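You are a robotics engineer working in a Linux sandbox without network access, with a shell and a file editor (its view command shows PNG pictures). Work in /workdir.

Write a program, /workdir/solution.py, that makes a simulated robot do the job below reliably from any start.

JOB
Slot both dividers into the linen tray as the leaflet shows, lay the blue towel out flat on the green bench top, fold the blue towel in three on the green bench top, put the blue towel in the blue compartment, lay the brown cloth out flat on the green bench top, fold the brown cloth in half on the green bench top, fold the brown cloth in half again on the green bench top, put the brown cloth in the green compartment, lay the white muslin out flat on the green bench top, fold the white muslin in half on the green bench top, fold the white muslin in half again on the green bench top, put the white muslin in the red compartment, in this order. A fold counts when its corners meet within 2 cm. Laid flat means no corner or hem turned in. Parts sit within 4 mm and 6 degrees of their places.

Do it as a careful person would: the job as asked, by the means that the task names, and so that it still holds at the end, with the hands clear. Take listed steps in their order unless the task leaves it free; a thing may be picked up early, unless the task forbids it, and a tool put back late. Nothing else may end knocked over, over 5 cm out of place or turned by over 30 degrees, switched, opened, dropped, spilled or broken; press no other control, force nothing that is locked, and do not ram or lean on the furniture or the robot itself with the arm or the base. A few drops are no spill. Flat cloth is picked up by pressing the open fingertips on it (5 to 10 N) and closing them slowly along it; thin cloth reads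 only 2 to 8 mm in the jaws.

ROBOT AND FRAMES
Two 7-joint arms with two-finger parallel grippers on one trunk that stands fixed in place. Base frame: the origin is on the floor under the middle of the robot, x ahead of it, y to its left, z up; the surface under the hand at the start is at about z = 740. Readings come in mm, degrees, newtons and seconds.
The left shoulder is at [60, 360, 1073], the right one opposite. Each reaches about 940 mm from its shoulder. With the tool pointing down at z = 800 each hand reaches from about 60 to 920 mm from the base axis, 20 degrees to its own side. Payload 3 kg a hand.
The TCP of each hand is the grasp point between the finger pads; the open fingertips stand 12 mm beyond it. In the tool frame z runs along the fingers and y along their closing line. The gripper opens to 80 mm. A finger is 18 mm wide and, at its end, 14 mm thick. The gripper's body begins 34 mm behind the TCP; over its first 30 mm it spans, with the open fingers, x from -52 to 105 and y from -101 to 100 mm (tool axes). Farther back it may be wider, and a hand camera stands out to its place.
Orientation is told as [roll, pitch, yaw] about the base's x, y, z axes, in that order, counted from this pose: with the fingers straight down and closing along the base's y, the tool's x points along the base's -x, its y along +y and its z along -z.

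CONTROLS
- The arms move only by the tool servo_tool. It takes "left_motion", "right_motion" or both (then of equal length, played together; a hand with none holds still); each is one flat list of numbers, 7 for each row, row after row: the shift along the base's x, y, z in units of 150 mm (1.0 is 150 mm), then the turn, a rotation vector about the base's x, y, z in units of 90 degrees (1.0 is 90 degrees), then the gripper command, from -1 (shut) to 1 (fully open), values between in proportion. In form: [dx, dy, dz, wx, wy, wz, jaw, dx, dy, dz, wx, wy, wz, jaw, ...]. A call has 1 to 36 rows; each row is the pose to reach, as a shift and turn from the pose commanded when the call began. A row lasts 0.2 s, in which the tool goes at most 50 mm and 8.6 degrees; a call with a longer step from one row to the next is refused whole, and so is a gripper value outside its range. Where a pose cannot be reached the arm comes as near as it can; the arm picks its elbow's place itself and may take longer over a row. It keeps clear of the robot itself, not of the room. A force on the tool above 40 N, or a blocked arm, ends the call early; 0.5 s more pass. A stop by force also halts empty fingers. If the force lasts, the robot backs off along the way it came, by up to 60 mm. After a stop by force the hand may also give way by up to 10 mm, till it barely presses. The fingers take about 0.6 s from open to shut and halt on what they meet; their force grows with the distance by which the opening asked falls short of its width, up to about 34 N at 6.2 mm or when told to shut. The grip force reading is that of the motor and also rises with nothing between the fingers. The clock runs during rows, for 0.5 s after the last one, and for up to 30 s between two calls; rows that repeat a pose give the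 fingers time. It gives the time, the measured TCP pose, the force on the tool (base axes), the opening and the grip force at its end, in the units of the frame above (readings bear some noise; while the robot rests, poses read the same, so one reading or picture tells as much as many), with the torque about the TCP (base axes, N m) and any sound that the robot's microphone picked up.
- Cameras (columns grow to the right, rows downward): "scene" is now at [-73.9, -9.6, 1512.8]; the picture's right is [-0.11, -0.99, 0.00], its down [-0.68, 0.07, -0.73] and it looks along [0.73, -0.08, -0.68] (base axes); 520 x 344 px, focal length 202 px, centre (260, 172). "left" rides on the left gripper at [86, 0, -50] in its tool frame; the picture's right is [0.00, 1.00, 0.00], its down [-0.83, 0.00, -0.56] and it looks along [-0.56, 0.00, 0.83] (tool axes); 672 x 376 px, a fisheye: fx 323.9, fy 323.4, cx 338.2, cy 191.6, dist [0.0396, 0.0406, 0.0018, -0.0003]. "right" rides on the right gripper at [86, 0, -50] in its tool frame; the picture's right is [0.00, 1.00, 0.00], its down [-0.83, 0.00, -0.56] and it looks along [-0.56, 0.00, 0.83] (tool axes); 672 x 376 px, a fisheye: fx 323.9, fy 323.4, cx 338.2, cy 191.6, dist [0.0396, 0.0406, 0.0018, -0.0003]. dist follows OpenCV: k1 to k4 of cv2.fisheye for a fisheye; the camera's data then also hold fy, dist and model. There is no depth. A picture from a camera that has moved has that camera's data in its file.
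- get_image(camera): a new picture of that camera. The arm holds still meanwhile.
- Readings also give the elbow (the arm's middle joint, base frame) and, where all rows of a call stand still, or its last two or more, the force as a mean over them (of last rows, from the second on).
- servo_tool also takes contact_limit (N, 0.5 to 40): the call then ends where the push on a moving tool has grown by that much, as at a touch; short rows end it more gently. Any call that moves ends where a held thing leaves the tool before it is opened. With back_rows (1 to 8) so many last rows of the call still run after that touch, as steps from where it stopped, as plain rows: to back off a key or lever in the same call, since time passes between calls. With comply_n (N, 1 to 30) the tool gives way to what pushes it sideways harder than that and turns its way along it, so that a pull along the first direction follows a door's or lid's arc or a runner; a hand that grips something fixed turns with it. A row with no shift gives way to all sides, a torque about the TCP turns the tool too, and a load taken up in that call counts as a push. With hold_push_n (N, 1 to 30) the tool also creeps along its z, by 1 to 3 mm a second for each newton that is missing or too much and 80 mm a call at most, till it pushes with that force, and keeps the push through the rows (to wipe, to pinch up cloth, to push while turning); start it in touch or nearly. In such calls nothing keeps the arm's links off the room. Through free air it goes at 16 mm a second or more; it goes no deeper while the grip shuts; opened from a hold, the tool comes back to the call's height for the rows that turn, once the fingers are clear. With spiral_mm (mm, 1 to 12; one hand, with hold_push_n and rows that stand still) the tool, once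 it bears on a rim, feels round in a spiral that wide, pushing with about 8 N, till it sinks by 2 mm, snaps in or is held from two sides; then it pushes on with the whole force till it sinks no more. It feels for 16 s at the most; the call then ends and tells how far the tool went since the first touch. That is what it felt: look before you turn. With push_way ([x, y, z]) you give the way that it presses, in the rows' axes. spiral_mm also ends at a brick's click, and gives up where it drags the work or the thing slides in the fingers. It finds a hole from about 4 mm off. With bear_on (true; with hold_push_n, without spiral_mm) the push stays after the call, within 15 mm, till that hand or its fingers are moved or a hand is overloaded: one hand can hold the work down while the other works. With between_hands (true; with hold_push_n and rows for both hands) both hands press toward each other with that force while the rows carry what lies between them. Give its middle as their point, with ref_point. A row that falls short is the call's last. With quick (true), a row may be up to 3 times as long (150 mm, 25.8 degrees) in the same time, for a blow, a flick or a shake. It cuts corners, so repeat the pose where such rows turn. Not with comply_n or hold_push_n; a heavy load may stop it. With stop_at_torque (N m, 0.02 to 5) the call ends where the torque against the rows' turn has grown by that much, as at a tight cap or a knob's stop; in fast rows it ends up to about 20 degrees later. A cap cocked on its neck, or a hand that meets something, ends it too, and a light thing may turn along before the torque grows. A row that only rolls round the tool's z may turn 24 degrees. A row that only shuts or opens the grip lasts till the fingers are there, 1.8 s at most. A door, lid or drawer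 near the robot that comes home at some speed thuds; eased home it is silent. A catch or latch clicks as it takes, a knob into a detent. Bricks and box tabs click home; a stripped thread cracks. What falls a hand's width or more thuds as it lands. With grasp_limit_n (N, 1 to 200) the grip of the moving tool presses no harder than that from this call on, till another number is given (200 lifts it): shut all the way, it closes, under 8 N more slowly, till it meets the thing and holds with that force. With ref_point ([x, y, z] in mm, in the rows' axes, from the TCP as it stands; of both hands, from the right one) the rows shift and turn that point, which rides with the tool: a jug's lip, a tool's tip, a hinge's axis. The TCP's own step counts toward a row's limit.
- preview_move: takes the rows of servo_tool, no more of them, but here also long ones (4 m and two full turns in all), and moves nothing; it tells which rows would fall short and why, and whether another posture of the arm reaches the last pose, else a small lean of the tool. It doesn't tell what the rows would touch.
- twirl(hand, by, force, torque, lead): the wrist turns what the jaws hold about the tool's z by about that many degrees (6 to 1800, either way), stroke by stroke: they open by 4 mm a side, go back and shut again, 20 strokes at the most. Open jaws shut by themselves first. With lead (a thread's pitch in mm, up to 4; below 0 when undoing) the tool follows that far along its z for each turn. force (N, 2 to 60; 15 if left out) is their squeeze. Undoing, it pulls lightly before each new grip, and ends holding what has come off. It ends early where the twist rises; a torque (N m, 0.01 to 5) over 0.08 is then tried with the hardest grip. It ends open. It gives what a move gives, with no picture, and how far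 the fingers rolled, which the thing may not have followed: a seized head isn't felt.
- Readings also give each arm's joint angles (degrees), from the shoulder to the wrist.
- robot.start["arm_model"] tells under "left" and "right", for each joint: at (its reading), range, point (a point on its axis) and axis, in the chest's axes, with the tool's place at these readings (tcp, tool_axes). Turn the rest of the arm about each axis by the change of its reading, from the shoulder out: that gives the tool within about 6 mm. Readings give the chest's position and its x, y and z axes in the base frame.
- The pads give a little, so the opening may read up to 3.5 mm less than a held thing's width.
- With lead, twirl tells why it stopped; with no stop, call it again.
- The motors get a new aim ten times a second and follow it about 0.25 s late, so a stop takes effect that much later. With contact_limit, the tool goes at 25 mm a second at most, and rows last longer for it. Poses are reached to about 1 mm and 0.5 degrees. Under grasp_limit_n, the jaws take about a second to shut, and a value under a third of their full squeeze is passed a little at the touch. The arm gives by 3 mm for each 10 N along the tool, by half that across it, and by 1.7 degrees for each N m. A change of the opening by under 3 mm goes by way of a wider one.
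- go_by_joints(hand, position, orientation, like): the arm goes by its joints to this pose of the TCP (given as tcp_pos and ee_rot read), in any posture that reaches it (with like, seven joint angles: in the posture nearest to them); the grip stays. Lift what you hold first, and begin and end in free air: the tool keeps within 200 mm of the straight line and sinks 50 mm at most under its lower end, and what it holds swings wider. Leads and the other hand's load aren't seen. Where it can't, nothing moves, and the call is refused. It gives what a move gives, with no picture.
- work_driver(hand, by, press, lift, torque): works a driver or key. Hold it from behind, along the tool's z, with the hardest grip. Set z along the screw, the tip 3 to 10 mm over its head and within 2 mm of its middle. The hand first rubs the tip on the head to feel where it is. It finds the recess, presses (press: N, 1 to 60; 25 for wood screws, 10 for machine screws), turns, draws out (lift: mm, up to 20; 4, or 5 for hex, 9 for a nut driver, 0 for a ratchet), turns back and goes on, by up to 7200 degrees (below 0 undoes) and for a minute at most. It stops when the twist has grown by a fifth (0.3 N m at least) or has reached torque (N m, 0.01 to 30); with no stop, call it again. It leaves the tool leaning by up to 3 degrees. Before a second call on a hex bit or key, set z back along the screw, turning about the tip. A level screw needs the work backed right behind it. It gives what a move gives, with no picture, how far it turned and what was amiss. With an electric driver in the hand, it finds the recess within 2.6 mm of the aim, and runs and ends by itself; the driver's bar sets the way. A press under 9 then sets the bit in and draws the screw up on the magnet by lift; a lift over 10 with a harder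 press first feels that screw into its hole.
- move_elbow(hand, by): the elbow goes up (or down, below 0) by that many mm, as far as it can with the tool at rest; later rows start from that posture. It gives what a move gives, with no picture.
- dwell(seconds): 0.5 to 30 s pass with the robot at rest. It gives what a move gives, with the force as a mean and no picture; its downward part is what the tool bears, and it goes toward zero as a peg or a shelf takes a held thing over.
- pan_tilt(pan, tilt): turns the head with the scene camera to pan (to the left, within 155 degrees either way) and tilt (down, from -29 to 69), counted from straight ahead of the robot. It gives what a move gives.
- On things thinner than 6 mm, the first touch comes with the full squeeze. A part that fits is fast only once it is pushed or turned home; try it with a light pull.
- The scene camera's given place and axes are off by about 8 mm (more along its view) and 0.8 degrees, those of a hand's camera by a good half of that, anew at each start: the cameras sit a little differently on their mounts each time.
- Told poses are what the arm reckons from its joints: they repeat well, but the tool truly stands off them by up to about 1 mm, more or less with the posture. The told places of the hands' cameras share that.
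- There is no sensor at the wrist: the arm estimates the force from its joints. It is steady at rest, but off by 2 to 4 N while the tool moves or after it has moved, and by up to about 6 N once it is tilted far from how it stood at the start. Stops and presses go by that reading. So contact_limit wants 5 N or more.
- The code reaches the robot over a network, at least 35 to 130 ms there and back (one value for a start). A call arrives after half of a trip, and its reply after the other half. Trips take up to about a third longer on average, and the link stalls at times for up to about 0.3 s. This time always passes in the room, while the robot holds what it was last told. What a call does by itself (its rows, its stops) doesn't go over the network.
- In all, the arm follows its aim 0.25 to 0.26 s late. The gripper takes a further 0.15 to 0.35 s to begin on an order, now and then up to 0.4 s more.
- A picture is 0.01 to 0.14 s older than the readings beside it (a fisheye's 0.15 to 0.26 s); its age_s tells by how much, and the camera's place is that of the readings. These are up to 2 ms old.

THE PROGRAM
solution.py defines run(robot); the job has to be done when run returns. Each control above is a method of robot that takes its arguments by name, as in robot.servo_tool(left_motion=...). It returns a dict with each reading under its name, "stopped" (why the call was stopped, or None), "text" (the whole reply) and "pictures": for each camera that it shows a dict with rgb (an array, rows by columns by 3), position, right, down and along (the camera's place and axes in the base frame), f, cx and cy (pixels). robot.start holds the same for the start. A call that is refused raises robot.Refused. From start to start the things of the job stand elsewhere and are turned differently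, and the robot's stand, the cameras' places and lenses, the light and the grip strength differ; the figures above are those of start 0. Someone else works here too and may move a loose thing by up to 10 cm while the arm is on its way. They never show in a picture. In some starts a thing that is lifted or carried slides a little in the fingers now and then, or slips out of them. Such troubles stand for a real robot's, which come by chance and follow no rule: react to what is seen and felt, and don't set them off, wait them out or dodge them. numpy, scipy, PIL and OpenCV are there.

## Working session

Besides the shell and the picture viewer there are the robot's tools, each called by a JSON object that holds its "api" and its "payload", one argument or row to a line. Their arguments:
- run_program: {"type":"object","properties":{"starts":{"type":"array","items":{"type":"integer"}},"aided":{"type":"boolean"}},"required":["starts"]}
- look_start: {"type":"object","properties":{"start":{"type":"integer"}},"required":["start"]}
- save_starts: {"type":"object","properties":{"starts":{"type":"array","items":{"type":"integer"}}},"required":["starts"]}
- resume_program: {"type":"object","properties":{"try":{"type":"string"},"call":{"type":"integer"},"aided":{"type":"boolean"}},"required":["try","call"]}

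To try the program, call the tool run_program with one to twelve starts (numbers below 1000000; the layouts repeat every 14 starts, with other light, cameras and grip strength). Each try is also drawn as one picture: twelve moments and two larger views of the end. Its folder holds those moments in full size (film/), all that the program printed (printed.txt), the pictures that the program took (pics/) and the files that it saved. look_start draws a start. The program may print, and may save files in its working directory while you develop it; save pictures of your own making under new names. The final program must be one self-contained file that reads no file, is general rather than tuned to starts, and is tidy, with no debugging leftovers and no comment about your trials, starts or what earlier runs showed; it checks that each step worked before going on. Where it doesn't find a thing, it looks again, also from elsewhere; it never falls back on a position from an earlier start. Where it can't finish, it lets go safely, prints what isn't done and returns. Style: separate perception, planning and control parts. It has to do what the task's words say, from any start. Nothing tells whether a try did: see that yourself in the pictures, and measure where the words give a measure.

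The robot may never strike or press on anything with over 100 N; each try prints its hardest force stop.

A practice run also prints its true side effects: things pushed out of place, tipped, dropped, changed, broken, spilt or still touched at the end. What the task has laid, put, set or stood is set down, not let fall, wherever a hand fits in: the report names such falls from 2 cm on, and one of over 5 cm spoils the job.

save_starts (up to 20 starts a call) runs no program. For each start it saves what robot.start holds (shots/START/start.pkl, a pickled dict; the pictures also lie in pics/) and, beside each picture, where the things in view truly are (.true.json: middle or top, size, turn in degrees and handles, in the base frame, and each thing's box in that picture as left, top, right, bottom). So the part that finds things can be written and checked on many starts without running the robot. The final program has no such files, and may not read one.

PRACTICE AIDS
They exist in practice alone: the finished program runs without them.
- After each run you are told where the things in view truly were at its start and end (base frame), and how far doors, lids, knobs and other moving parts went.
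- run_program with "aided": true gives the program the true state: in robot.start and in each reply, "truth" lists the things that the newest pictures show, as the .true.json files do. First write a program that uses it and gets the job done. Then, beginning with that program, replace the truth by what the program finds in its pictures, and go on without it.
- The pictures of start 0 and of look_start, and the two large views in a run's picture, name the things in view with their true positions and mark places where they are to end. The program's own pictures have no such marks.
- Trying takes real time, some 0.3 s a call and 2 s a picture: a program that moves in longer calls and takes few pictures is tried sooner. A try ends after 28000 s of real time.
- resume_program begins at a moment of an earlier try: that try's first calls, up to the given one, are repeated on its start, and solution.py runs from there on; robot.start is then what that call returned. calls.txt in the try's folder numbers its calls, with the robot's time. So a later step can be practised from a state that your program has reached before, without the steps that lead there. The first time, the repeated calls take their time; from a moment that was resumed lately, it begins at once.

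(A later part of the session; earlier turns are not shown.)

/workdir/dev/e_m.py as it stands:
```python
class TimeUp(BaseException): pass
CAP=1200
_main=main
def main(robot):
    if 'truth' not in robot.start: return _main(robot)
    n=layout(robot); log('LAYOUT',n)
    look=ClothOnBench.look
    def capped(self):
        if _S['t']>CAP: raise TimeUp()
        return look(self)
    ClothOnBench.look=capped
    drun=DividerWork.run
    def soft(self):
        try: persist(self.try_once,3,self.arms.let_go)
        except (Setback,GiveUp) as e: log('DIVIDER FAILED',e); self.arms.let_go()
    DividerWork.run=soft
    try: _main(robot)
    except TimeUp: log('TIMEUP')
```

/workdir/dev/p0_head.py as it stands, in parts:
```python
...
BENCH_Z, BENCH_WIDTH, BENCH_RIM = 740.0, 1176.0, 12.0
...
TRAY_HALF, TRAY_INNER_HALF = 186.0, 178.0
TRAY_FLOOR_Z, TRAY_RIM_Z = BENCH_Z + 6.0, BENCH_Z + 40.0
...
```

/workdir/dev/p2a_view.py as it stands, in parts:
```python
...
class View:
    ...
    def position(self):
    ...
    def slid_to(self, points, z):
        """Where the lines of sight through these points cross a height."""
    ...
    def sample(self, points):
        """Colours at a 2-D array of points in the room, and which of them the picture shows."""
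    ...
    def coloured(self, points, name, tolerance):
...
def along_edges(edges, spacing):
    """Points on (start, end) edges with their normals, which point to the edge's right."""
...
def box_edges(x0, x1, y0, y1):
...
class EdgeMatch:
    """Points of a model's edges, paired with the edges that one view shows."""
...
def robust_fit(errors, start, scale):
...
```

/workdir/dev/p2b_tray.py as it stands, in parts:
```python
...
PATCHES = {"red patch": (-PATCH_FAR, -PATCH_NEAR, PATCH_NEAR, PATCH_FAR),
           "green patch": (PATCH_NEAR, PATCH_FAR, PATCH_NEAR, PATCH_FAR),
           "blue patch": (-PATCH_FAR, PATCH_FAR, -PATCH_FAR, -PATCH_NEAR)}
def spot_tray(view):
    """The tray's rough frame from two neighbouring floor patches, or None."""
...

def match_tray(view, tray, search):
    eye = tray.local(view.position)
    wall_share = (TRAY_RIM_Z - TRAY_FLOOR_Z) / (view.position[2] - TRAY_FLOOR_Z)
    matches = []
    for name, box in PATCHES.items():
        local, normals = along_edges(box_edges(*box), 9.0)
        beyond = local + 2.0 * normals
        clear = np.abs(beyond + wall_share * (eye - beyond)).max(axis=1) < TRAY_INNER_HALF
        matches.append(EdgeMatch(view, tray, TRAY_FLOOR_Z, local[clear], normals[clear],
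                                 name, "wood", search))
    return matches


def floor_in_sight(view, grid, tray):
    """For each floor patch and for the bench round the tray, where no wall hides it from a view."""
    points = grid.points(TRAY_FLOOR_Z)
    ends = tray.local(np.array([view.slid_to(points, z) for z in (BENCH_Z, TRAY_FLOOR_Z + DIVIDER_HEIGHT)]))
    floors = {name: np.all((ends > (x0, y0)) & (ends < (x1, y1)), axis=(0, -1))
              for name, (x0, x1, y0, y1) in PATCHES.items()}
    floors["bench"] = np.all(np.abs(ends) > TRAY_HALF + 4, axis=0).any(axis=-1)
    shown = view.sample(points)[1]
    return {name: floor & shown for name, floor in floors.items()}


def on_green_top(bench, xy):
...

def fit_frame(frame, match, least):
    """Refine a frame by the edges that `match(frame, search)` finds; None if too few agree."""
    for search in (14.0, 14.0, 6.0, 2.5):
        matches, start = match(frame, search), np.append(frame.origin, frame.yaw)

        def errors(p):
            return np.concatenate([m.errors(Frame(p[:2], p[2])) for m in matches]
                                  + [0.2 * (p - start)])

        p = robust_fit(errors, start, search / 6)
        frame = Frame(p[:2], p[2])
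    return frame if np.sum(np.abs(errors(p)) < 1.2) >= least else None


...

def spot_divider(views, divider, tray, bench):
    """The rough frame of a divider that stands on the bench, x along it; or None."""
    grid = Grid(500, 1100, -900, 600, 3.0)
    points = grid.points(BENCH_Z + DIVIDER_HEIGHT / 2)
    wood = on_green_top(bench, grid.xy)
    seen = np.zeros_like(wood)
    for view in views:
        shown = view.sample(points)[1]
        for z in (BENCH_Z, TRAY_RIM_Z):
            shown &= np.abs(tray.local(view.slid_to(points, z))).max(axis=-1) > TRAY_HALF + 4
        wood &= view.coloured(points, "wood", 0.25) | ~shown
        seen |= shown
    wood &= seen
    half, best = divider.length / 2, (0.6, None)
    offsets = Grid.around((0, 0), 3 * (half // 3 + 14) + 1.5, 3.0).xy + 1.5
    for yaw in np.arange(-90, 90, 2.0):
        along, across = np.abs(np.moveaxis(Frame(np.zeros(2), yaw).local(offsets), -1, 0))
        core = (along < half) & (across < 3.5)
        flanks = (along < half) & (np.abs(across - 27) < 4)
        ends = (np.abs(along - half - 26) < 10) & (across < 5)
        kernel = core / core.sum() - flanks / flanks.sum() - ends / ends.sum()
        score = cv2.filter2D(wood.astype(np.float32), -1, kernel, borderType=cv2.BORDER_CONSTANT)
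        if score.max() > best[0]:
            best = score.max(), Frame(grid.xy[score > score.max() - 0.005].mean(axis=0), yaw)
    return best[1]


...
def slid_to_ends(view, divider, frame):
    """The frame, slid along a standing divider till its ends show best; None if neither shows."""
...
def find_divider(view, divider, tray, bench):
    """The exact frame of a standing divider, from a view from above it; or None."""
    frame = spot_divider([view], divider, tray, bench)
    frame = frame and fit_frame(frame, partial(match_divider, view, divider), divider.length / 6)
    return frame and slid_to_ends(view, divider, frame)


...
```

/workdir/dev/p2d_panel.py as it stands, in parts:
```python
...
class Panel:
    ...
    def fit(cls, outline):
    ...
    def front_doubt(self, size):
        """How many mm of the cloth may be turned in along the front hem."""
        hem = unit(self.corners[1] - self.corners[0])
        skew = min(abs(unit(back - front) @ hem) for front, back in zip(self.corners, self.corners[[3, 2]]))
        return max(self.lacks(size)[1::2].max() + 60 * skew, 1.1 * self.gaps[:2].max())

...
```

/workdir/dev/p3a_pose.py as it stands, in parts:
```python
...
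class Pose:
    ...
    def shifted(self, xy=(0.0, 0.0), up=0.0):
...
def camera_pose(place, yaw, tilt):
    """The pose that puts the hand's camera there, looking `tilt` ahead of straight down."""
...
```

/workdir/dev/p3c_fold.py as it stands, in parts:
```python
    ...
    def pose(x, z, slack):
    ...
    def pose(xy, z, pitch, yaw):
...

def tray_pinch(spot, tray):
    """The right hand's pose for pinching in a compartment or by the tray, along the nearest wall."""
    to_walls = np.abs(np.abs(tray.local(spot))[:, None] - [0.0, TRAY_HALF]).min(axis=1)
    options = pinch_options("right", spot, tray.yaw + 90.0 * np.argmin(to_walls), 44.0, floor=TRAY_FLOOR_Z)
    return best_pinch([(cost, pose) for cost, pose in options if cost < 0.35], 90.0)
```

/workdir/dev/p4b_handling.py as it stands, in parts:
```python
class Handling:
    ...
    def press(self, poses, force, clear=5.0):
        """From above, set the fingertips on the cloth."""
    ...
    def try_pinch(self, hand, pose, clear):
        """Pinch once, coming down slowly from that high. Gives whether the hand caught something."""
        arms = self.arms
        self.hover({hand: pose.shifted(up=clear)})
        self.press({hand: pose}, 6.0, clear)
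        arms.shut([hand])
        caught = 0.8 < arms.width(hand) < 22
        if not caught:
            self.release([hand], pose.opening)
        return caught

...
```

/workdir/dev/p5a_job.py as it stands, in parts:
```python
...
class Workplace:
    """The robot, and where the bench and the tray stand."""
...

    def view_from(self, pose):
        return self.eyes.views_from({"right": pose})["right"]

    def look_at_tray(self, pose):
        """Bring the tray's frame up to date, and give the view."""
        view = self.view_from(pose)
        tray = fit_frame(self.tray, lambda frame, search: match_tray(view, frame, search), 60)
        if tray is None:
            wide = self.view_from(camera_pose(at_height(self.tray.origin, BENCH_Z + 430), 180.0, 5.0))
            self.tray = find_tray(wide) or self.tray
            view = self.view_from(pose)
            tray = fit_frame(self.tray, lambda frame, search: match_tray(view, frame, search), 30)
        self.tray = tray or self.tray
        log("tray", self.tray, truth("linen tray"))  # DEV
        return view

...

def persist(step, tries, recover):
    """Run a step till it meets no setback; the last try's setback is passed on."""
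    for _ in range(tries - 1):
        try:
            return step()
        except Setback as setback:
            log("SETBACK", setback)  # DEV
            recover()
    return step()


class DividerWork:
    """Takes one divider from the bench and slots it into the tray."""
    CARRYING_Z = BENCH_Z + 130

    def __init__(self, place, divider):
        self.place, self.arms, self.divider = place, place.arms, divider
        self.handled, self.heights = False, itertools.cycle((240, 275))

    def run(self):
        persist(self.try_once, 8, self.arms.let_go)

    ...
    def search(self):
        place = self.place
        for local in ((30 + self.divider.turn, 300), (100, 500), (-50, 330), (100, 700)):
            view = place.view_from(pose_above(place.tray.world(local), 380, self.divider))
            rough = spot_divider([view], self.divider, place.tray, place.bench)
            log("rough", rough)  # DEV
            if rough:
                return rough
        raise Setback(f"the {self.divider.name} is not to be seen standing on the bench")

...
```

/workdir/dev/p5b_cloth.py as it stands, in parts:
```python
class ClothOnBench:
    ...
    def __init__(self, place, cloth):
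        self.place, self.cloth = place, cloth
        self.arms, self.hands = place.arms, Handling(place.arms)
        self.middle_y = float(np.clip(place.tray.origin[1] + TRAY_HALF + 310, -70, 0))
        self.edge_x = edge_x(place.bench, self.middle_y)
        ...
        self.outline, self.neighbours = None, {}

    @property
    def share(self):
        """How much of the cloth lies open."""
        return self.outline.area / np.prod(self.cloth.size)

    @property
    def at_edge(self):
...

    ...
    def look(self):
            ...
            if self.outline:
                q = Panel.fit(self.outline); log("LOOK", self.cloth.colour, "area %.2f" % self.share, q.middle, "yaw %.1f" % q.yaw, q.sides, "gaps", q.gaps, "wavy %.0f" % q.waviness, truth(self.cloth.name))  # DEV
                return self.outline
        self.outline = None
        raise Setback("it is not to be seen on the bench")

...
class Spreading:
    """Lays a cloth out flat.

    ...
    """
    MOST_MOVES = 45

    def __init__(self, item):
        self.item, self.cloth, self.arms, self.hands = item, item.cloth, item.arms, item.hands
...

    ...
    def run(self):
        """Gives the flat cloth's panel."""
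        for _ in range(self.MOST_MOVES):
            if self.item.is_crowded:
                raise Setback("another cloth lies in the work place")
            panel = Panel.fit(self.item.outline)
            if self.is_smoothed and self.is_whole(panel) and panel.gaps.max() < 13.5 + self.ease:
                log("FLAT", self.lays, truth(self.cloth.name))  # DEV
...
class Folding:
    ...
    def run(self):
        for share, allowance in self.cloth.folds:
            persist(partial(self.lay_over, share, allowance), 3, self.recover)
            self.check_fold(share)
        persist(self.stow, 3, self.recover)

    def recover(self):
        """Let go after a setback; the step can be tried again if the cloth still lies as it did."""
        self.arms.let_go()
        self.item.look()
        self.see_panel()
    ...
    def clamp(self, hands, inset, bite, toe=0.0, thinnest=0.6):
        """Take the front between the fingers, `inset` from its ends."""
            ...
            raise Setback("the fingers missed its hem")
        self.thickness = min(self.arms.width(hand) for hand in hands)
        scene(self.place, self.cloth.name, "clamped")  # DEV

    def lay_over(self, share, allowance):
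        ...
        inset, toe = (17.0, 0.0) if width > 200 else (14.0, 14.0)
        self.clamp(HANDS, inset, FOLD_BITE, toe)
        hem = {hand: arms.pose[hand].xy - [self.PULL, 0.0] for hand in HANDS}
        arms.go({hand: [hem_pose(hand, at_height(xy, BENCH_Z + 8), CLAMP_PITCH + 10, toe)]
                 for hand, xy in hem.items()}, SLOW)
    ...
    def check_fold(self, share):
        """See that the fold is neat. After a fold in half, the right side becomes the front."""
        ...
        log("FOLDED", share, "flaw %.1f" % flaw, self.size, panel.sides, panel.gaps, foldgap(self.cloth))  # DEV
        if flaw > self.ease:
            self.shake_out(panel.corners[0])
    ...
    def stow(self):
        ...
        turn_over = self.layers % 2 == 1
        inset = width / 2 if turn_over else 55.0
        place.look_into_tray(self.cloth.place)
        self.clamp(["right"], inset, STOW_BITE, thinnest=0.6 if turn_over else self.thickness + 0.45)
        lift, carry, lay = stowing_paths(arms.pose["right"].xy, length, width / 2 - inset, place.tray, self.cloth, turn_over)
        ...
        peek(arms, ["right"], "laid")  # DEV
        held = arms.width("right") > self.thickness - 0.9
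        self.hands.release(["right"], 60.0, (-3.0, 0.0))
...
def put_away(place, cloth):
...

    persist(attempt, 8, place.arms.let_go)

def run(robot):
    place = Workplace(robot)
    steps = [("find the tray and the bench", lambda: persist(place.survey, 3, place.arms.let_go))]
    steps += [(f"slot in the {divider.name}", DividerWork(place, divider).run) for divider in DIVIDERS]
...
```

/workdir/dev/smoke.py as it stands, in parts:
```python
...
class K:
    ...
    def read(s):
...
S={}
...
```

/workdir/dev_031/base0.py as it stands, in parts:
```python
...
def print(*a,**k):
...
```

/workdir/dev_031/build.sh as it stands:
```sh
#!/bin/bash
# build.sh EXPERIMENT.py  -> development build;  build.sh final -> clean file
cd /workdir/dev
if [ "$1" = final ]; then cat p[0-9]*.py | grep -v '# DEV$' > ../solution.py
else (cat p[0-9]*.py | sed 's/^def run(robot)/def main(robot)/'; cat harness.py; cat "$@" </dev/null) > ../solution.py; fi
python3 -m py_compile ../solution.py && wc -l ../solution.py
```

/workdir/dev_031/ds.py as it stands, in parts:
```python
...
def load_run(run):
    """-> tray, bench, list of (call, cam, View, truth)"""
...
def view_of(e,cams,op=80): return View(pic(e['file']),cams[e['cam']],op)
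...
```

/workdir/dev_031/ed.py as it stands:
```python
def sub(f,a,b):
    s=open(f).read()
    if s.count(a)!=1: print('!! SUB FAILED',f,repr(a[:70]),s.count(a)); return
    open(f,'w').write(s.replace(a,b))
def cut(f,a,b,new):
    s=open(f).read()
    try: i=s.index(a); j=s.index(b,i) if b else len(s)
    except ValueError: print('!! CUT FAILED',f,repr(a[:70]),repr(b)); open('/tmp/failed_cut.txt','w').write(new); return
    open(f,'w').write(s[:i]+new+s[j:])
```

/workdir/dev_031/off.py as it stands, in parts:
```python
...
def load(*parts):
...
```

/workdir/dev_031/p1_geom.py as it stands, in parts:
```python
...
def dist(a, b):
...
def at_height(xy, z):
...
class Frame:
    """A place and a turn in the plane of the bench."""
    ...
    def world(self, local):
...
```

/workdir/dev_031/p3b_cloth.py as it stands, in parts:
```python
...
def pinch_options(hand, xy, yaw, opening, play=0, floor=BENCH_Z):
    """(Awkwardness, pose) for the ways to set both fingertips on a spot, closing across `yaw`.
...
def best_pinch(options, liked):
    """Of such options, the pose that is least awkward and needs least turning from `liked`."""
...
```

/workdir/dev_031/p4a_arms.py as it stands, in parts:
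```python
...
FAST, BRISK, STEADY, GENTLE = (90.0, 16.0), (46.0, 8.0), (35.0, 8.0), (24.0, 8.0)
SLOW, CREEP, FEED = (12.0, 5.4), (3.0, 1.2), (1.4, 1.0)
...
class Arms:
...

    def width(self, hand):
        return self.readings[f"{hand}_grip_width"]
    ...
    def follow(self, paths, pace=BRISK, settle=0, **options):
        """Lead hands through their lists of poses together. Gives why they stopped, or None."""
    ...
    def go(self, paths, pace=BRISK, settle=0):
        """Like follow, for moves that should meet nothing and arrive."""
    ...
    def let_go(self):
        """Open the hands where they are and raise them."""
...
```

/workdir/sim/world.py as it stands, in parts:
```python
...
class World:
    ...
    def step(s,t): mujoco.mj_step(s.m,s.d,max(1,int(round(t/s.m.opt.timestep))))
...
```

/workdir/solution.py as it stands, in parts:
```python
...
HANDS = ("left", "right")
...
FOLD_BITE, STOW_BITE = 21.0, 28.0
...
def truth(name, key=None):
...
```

```bash
cd /workdir/dev; cat > /tmp/x.py <<'EOF'
from ed import *
# tray tracking
cut('p2b_tray.py','def match_tray(view, tray, search):','def floor_in_sight','''def match_tray(view, tray, search):
    """Match the edges of the floor patches: first those that run along x, then those along y."""
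    eye = tray.local(view.position)
    wall_share = (TRAY_RIM_Z - TRAY_FLOOR_Z) / (view.position[2] - TRAY_FLOOR_Z)
    matches = []
    for axis, (name, box) in itertools.product((0, 1), PATCHES.items()):
        local, normals = along_edges(box_edges(*box)[axis::2], 9.0)
        beyond = local + 2.0 * normals
        clear = np.abs(beyond + wall_share * (eye - beyond)).max(axis=1) < TRAY_INNER_HALF
        matches.append(EdgeMatch(view, tray, TRAY_FLOOR_Z, local[clear], normals[clear],
                                 name, "wood", search))
    return matches


''')
cut('p2b_tray.py','def fit_frame(frame, match, least):','def spot_divider','''def fit_frame(frame, match):
    """Refine a frame by the edges that `match(frame, search)` finds.

    Also gives, for each match, how many of its points agree.
    """
    for search in (14.0, 14.0, 6.0, 2.5):
        matches, start = match(frame, search), np.append(frame.origin, frame.yaw)

        def errors(p):
            return np.concatenate([m.errors(Frame(p[:2], p[2])) for m in matches]
                                  + [0.2 * (p - start)])

        p = robust_fit(errors, start, search / 6)
        frame = Frame(p[:2], p[2])
    return frame, np.array([np.sum(np.abs(m.errors(frame)) < 1.2) for m in matches])


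def find_tray(view, last_seen):
    """The tray's exact frame; None unless its edges agree in both directions."""
    def support(fit):
        return fit[1].reshape(2, -1).sum(axis=1).min()

    starts = filter(None, (last_seen, spot_tray(view)))
    best = max((fit_frame(start, partial(match_tray, view)) for start in starts), key=support)
    log("support", support(best))  # DEV
    return best[0] if support(best) >= 20 else None


''')
sub('p2b_tray.py','''    frame = spot_divider([view], divider, tray, bench)
    frame = frame and fit_frame(frame, partial(match_divider, view, divider), divider.length / 6)
    return frame and slid_to_ends(view, divider, frame)
''','''    rough = spot_divider(view, divider, tray, bench)
    if rough is None:
        return None
    frame, agreeing = fit_frame(rough, partial(match_divider, view, divider))
    log("agreeing", agreeing)  # DEV
    return slid_to_ends(view, divider, frame) if agreeing.sum() >= divider.length / 6 else None
''')
sub('p2b_tray.py','''def spot_divider(views, divider, tray, bench):''','''def spot_divider(view, divider, tray, bench):''')
sub('p2b_tray.py','''    wood = on_green_top(bench, grid.xy)
    seen = np.zeros_like(wood)
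    for view in views:
        shown = view.sample(points)[1]
        for z in (BENCH_Z, TRAY_RIM_Z):
            shown &= np.abs(tray.local(view.slid_to(points, z))).max(axis=-1) > TRAY_HALF + 4
        wood &= view.coloured(points, "wood", 0.25) | ~shown
        seen |= shown
    wood &= seen
''','''    wood = on_green_top(bench, grid.xy) & view.coloured(points, "wood", 0.25)
    for z in (BENCH_Z, TRAY_RIM_Z):
        wood &= np.abs(tray.local(view.slid_to(points, z))).max(axis=-1) > TRAY_HALF + 4
''')
sub('p5a_job.py','spot_divider([view], self','spot_divider(view, self')
cut('p5a_job.py','''        view = self.view_from(pose)
        tray = fit_frame(self.tray''','''        log("tray"''','''        view = self.view_from(pose)
        tray = find_tray(view, self.tray)
        if tray is None:
            wide = self.view_from(camera_pose(at_height(self.tray.origin, BENCH_Z + 430), 180.0, 5.0))
            self.tray = find_tray(wide, self.tray) or self.tray
            view = self.view_from(pose)
            tray = find_tray(view, self.tray)
        self.tray = tray or self.tray
''')
# fetch
cut('p3c_fold.py','def tray_pinch(spot, tray):',None,'''def tray_pinch(spot, tray):
    """The right hand's pose for pinching near a spot in or by the tray, clear of its walls; or None."""
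    local = tray.local(spot)
    if np.abs(local).max() > TRAY_HALF:
        axis = int(np.argmax(np.abs(local)))
        places = [(90.0 * axis, local * max((TRAY_HALF + 22) / abs(local[axis]), 1.0))]
    else:
        places = [(turn, np.clip(local, np.add(box[::2], margins), np.subtract(box[1::2], margins)))
                  for box in PATCHES.values() for turn, margins in ((0.0, (14, 38)), (90.0, (38, 14)))]
    turn, local = min(places, key=lambda place: dist(place[1], local))
    options = pinch_options("right", tray.world(local), tray.yaw + turn, 44.0, floor=TRAY_FLOOR_Z)
    return best_pinch([(cost, pose) for cost, pose in options if cost < 0.25], 90.0)
''')
sub('p4b_handling.py','''        self.press({hand: pose}, 6.0, clear)
''','''        arms.go({hand: [pose.shifted(up=clear)]}, GENTLE)
        arms.follow({hand: [pose.shifted(up=-2)]}, SLOW, contact_limit=6)
        self.press({hand: arms.pose[hand]}, 7.0)
''')
sub('p4b_handling.py','caught = 0.8 < arms.width(hand) < 22','caught = arms.width(hand) > 0.8')
# held, flat test, fold ease
sub('p5b_cloth.py','''        inset = width / 2 if turn_over else 55.0
''','''        inset, thinnest = (width / 2, 0.6) if turn_over else (55.0, self.thickness + 0.45)
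''')
sub('p5b_cloth.py','thinnest=0.6 if turn_over else self.thickness + 0.45)','thinnest=thinnest)')
sub('p5b_cloth.py','held = arms.width("right") > self.thickness - 0.9','held = arms.width("right") > thinnest - 0.2')
sub('p5b_cloth.py','panel.gaps.max() < 13.5 + self.ease','panel.gaps.max() < 12 + self.ease')
sub('p2d_panel.py','1.1 * self.gaps[:2].max()','1.2 * self.gaps[:2].max()')
sub('p5b_cloth.py','if flaw > self.ease:','if flaw > self.ease + (3.0 if self.layers > 1 else 0.0):')
EOF
PYTHONPATH=. python3 /tmp/x.py; cd ..; cat > dev/t_tray.py <<'EOF'
exec(open('/workdir/dev/ds.py').read())
load(*[os.path.basename(f)[:-3] for f in sorted(glob.glob('/workdir/dev/p[0-4]*.py'))])
import re
np.set_printoptions(precision=1,suppress=True,linewidth=220)
L=[]
def log(*a): L.append(a[1])
for d in sorted(glob.glob('/workdir/runs/035_start*')):
    tray,bench,cams,es=load_run(d); by={e['call']:e for e in es}; out=[]
    for l in open(d+'/log.txt'):
        m=re.match(r"\[ *(\d+) +(\d+)s w *\d+\] tray .*'centre': \[([-\d.]+), ([-\d.]+)",l)
        if not m: continue
        v=view_of(by[int(m[1])],cams,44); t=find_tray(v,tray); s=L[-1]; tray=t or tray
        sh=[find_tray(v,Frame(tray.origin+o,tray.yaw)) for o in ((25,0),(0,-25))]
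        out.append(f"{s}:{dist(tray.origin,(float(m[3]),float(m[4]))):.0f}/"+','.join('-' if x is None else '%.0f'%dist(x.origin,tray.origin) for x in sh))
    print(d[-2:],' '.join(out))
EOF
time python3 dev/t_tray.py; grep -h "clamp {" runs/035_start*/log.txt | grep left | sed -E 's/.*left.: \(([0-9.]+),.*right.: \(([0-9.]+),.*/\1\/\2/' | tr '\n' ' '
```

```text
42 71:1/-,- 79:1/0,0 71:1/-,- 75:1/0,0 38:1/0,0 55:1/0,0 53:1/0,0 44:1/0,0 38:1/0,0 43:2/-,0 50:1/-,-
43 75:2/-,- 82:2/0,0 45:2/0,0 65:2/0,0 73:1/-,- 71:1/-,- 57:1/0,0 57:1/-,-
44 75:2/-,- 79:2/0,0 45:2/0,0 62:2/0,0 54:3/0,0 54:2/0,0 48:2/0,0 46:2/-,0
45 76:2/-,- 79:1/0,0 46:1/0,0 62:2/0,0 52:2/0,0 51:1/0,0 45:1/0,0 48:1/-,0
46 71:1/-,- 79:2/0,0 37:3/0,0 60:2/0,0 54:2/0,0 52:2/0,0 46:3/0,0 40:3/-,0
47 72:1/-,- 77:1/0,0 38:2/0,0 61:1/0,0 53:1/0,0 53:2/0,0
48 75:2/-,- 79:2/0,0 46:2/0,0 60:2/0,0 76:2/0,0 70:2/0,0 42:2/0,0 43:1/-,0
49 75:2/-,- 80:1/0,0 47:2/0,0 80:2/0,0 46:3/0,0 64:1/0,0 56:1/-,- 52:1/-,- 79:1/0,0 82:1/0,0 79:1/0,0 72:1/0,0 73:2/0,0 72:1/0,0 72:1/0,0
50 76:1/-,- 80:1/0,0 47:2/0,0 63:1/0,0 54:3/0,0 52:1/0,0 46:1/0,0 47:1/-,-
51 76:1/-,- 84:2/0,0 76:1/-,- 81:2/0,0 47:2/0,0 65:1/0,0 74:2/-,- 74:2/-,- 81:2/0,0 0:24/23,- 57:1/-,-
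52 75:2/-,- 77:2/0,0 44:1/0,0 62:3/0,0
53 75:1/-,- 79:1/0,0 44:1/0,0 61:2/0,0 53:2/0,0 54:2/0,0 56:2/0,0 52:2/-,0 61:2/-,- 60:2/-,-
1.9/1.9 2.7/2.7 1.6/1.6 2.2/2.2 1.8/1.6 2.2/2.2 1.9/2.2 3.9/2.8 1.8/1.8 2.2/2.3 1.8/2.1 2.0/2.0 9.8/2.8 1.8/1.5 2.2/2.0 2.0/2.0 2.6/2.6 2.0/1.8 2.2/2.2 1.8/1.8 1.9/1.9 2.7/3.8 1.9/1.9 2.7/2.7 1.6/1.9 2.2/2.4 1.9/2.1 2.7/7.1 1.9/1.7 2.3/2.3 2.1/2.0 10.6/8.1 2.1/1.8 2.4/2.3 1.9/1.9 2.7/2.7 1.8/1.8 2.6/2.9 1.8/1.8 2.1/2.1 2.5/1.8 9.9/3.5 3.0/3.0 2.8/6.2 1.8/1.8 2.0/2.0 3.1/2.7 2.3/2.0 3.1/2.7 2.0/2.0 2.0/2.0 2.7/1.9 2.7/8.0 1.7/1.7 2.0/2.4 1.7/1.7 2.4/2.7 
real	0m40.541s
user	0m38.665s
sys	0m2.311s
```

```bash
cd /workdir; for s in 42 43 44 45 46 47 48 49 50 51 52 53; do tail -1 runs/035_start$s/log.txt; done; cat runs/035_start53/printed.txt; head -5 runs/035_start53/calls.txt; ls runs/035_start53 runs/035_start53/pics | head -20; cat dev/smoke.py
```

```text
[695  1221s w 2783] END
[708  1239s w 2852] END
[684  1205s w 3178] END
[725  1236s w 3034] END
[693  1213s w 2831] END
[688  1223s w 2893] END
[677  1201s w 2913] END
[590   971s w 1761] END
[711  1204s w 2948] END
[693  1211s w 2902] END
[697  1204s w 2885] END
[633  1049s w 2463] END
The dividers are in their slots, and the three cloths lie folded in their compartments.
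1 1.6 s servo_tool
2 1.7 s get_image
3 1.8 s get_image
4 4.1 s servo_tool
5 4.1 s get_image
runs/035_start53:
cal.pkl
calls.txt
film
film.png
log.txt
pics
printed.txt
solution.py
truth.txt

runs/035_start53/pics:
000_left.json
000_left.png
000_right.json
000_right.png
000_scene.json
000_scene.png
002_left.json
002_left.png
# kinematic smoke test: no physics, the cloth is a polygon that follows the plans
import glob,sys,numpy as np,cv2,time
from scipy.spatial.transform import Rotation as R
G={'__name__':'prog'}
for f in sorted(glob.glob('/workdir/dev/p[0-9]*.py'))+['/workdir/dev/e_dev.py']: exec(compile(open(f).read(),f,'exec'),G)
globals().update({k:v for k,v in G.items() if k!='__name__'})
np.set_printoptions(precision=0,suppress=True,linewidth=200); V='-v' in sys.argv
G['log']=lambda *a:V and print(*[str(x)[:70] for x in a]); G['truth']=lambda *a:None; G['label']=lambda *a:None; G['scene']=lambda *a:None; G['foldgap']=lambda *a:None
class K:
    class Refused(Exception): pass
    def __init__(s): s.p={h:np.array([500,200*SIDE[h],1000.]) for h in HANDS}; s.r={h:R.identity() for h in HANDS}; s.w={h:80. for h in HANDS}; s.start=s.read(); s.t=0
    def read(s):
        d=dict(stopped=None,text='')
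        for h in HANDS: d.update({h+'_tcp_pos':s.p[h].copy(),h+'_ee_rot':s.r[h].as_euler('xyz',degrees=True),h+'_grip_width':s.w[h],h+'_finger_force':30,h+'_ft_force':[0,0,6]})
        return d
    def preview_move(s,**k): return dict(text='')
    def servo_tool(s,quick=False,**k):
        rows={h:np.reshape(k[h+'_motion'],(-1,7)) for h in HANDS if h+'_motion' in k}
        if 'contact_limit' in k: rows={h:m[:len(m)//2+1] for h,m in rows.items()}
        for h,m in rows.items():
            P=np.vstack([[0]*3,m[:,:3]*150]); Q=R.from_rotvec(np.vstack([[0]*3,m[:,3:6]*90]),degrees=True); f=3 if quick else 1
            assert np.linalg.norm(np.diff(P,axis=0),axis=1).max()<=50*f and np.degrees((Q[1:]*Q[:-1].inv()).magnitude()).max()<=8.6*f and len(m)<=36,'row too long'
            for p,q in zip(P[1:],Q[1:]):
                pose=Pose.from_axes(s.p[h]+p,(q*s.r[h]).as_matrix()@FINGERS_DOWN,0,0)
                if not in_reach(h,pose,-8): print('OUT OF REACH',h,pose.vector,[f.name for f in __import__('traceback').extract_stack()[-5:-2]]); break
                if underside(pose)[:,2].min()<743 and underside(pose)[np.argmin(underside(pose)[:,2]),0]>528: print('BODY LOW',h,pose.vector); break
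            s.p[h]=s.p[h]+P[-1]; s.r[h]=Q[-1]*s.r[h]; s.w[h]=max(40*(m[-1,6]+1),2+s.t/1e3+(0.6 if len(rows)==1 else 0))
        s.t+=len(m)*.2+.6; return s.read()
S={}
def look(self):
    g=Grid(500,1000,-500,560,2.); m=np.zeros(g.xy.shape[:2],np.uint8); cv2.fillPoly(m,[np.round((S['P']-g.first)/2)[:,::-1].astype(np.int32)],1); m=(m>0)&(g.xy[...,0]>self.sight_x-4)
    self.arms.travel({h:drawn_into_reach(h,q) for h,q in overview_poses(self.middle_y).items()}); self.outline=Outline(g,m,[m*1.,m*1.],m*100.+1); return self.outline
ClothOnBench.look=look
_sh=Handling.shove
def shove(s,paths,clear):
    _sh(s,paths,clear); p=list(paths.values())[0]; S['P']=Frame(p[-1].xy,p[-1].yaw-p[0].yaw).world(S['P']-p[0].xy)
Handling.shove=shove
_pp=G['parking_path']
def pp(a,g,h): S['P']=S['P']+g-a.xy; return _pp(a,g,h)
G['parking_path']=pp
_lo=Folding.lay_over
def lay_over(s,share,a):
    _lo(s,share,a); P=S['P']; x=P[:,0]; P[:,0]=np.where(x<x.mean(),x+share/2*np.ptp(x),x)-60
Folding.lay_over=lay_over; G['find_back_corners']=lambda *a:None; Eyes.view=lambda *a:None; Workplace.look_at_tray=lambda s,p:s.arms.travel({'right':drawn_into_reach('right',p)})
if 'lies_neatly' in G: G['lies_neatly']=lambda *a:True
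def box(w,h,xy,yaw): return Frame(np.array(xy,float),yaw).world(np.array([(-1,1),(-1,-1),(1,-1),(1,1)])*[w/2,h/2])
for off in (0,100,-50):
  for c in CLOTHS:
    k=K(); p=Workplace(k); p.tray=Frame(np.array([760.,-575+off]),1.); p.bench=Frame(np.array([540.,393+off]),0.); item=ClothOnBench(p,c)
    for cut in (30,110):
        S['P']=box(c.size[1]-cut,c.size[0],(730,item.middle_y),3); Spreading.MOST_MOVES=5
        try: item.look(); Spreading(item).run()
        except GiveUp: pass
    t=k.t; S['P']=box(c.size[1]-2,c.size[0]-2,(730,item.middle_y),3); item.look(); Folding(item,Spreading(item).run(),3.).run(); p.arms.withdraw(); print(off,c.name,'ok',round(k.t-t))
    if c.colour!='blue':
      for xy in ((700,0),(850,-100),(620,120),(880,200+off)):
        S['P']=box(130,170,xy,30)
        try: item.set_aside(); print('  aside',xy,S['P'].mean(axis=0))
        except Setback as e: print('  aside',xy,e,S['P'].mean(axis=0))
    for loc in ((-90,90),(90,90),(0,-90),(-160,90),(-90,20),(-90,215),(150,-90)):
        pz=tray_pinch(p.tray.world(loc),p.tray)
        if c.colour=='blue' and off==0: print('  pinch',loc,pz and pz.vector)
        if pz: item.hands.try_pinch('right',pz,45.); item.draw_out('right',np.array([0.,1.]),c.size[1])
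```

```bash
cd /workdir/dev; cat > /tmp/x.py <<'EOF'
from ed import *
sub('p4a_arms.py','''    def width(self, hand):''','''    @property
    def clock(self):
        return self.readings["t"]

    def width(self, hand):''')
sub('p5a_job.py','''    def view_from(self, pose):''','''    def report(self, news):
        print(f"{self.arms.clock:5.0f} s  {news}")

    def persist(self, step, tries, recover=None):
        """Run a step till it meets no setback; the last try's setback is passed on."""
        for _ in range(tries - 1):
            try:
                return step()
            except Setback as setback:
                log("SETBACK", setback)  # DEV
                self.report(f"Trying again: {setback}.")
                self.arms.let_go()
                if recover:
                    recover()
        return step()

    def view_from(self, pose):''')
cut('p5a_job.py','def persist(step, tries, recover):','class DividerWork','')
sub('p5a_job.py','persist(self.try_once, 8, self.arms.let_go)','''self.place.persist(self.try_once, 8)
        self.place.report(f"The {self.divider.name} sits in its slots.")''')
sub('p5b_cloth.py','''    MOST_MOVES = 45

''','''    PATIENCE_S = 2400.0

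''')
sub('p5b_cloth.py','        for _ in range(self.MOST_MOVES):\n','        while self.arms.clock < self.PATIENCE_S:\n')
sub('p5b_cloth.py','''truth(self.cloth.name))  # DEV
                return panel''','''truth(self.cloth.name))  # DEV
                self.item.place.report(f"The {self.cloth.name} lies flat.")
                return panel''')
sub('p5b_cloth.py','''            persist(partial(self.lay_over, share, allowance), 3, self.recover)
            self.check_fold(share)
        persist(self.stow, 3, self.recover)
''','''            self.place.persist(partial(self.lay_over, share, allowance), 3, self.recover)
            self.check_fold(share)
            self.place.report(f"The {self.cloth.name} is folded to {self.layers} layers.")
        self.place.persist(self.stow, 3, self.recover)
        self.place.report(f"The {self.cloth.name} lies in its compartment.")
''')
sub('p5b_cloth.py','''        """Let go after a setback; the step can be tried again if the cloth still lies as it did."""
        self.arms.let_go()
''','''        """After a setback, a step can be tried again if the cloth still lies as it did."""
''')
sub('p5b_cloth.py','''        self.thickness = min(self.arms.width(hand) for hand in hands)
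''','')
sub('p5b_cloth.py','''        self.clamp(HANDS, inset, FOLD_BITE, toe)
''','''        self.clamp(HANDS, inset, FOLD_BITE, toe)
        self.thickness = min(2.7, *map(arms.width, HANDS))
''')
sub('p5b_cloth.py','    persist(attempt, 8, place.arms.let_go)','    place.persist(attempt, 8)')
sub('p5b_cloth.py','lambda: persist(place.survey, 3, place.arms.let_go))','partial(place.persist, place.survey, 3))')
sub('smoke.py',"d=dict(stopped=None,text='')","d=dict(stopped=None,text='',t=getattr(s,'t',0))")
sub('smoke.py',"Spreading.MOST_MOVES=5","Spreading.PATIENCE_S=k.t+70")
sub('smoke.py',"    t=k.t; S['P']","    Spreading.PATIENCE_S=1e9; t=k.t; S['P']")
sub('smoke.py',"S={}\n","S={}; Workplace.report=lambda *a:None\n")
sub('e_m.py',"persist(self.try_once,3,self.arms.let_go)","self.place.persist(self.try_once,3)")
EOF
PYTHONPATH=. python3 /tmp/x.py; cd ..; python3 dev/smoke.py | grep -v aside; dev/build.sh final; python3 -m pyflakes solution.py 2>&1 | head; awk 'length>115' solution.py | wc -l; grep -n -i -E "log\(|truth|peek|scene\(|DEV" solution.py | grep -v "np.log"
```

```text
0 blue towel ok 174
  pinch (-90, 90) [ 668. -487.  758.    1.    0.    0.   44.]
  pinch (90, 90) [ 848. -483.  758.    1.    2.    0.   44.]
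  pinch (0, -90) [ 762. -665.  758.    1.    0.    0.   44.]
  pinch (-160, 90) [ 601. -488.  758.    1.    0.    0.   44.]
  pinch (-90, 20) [ 670. -551.  758.   91.    0.    0.   44.]
  pinch (-90, 215) [ 666. -362.  758.   91.    0.    0.   44.]
  pinch (150, -90) None
0 brown cloth ok 210
0 white muslin ok 210
100 blue towel ok 173
100 brown cloth ok 207
100 white muslin ok 206
-50 blue towel ok 174
-50 brown cloth ok 210
-50 white muslin ok 210
2356 ../solution.py
python3.13: No module named pyflakes
19
152:# Colours as log(red/green), log(blue/green), counted from the green of the bench top.
```

```bash
cd /workdir; wc -l solution.py; python3 dev/smoke.py 2>&1 | tail -5; grep -n "DEV" solution.py | head
```

```text
2356 solution.py
-50 white muslin ok 210
  aside (700, 0) [664. 201.]
  aside (850, -100) [710. 221.]
  aside (620, 120) [664. 201.]
  aside (880, 150) [664. 201.]
```

```bash
cd /workdir; cp solution.py dev/final_036.py
```

```text
(no output)
```

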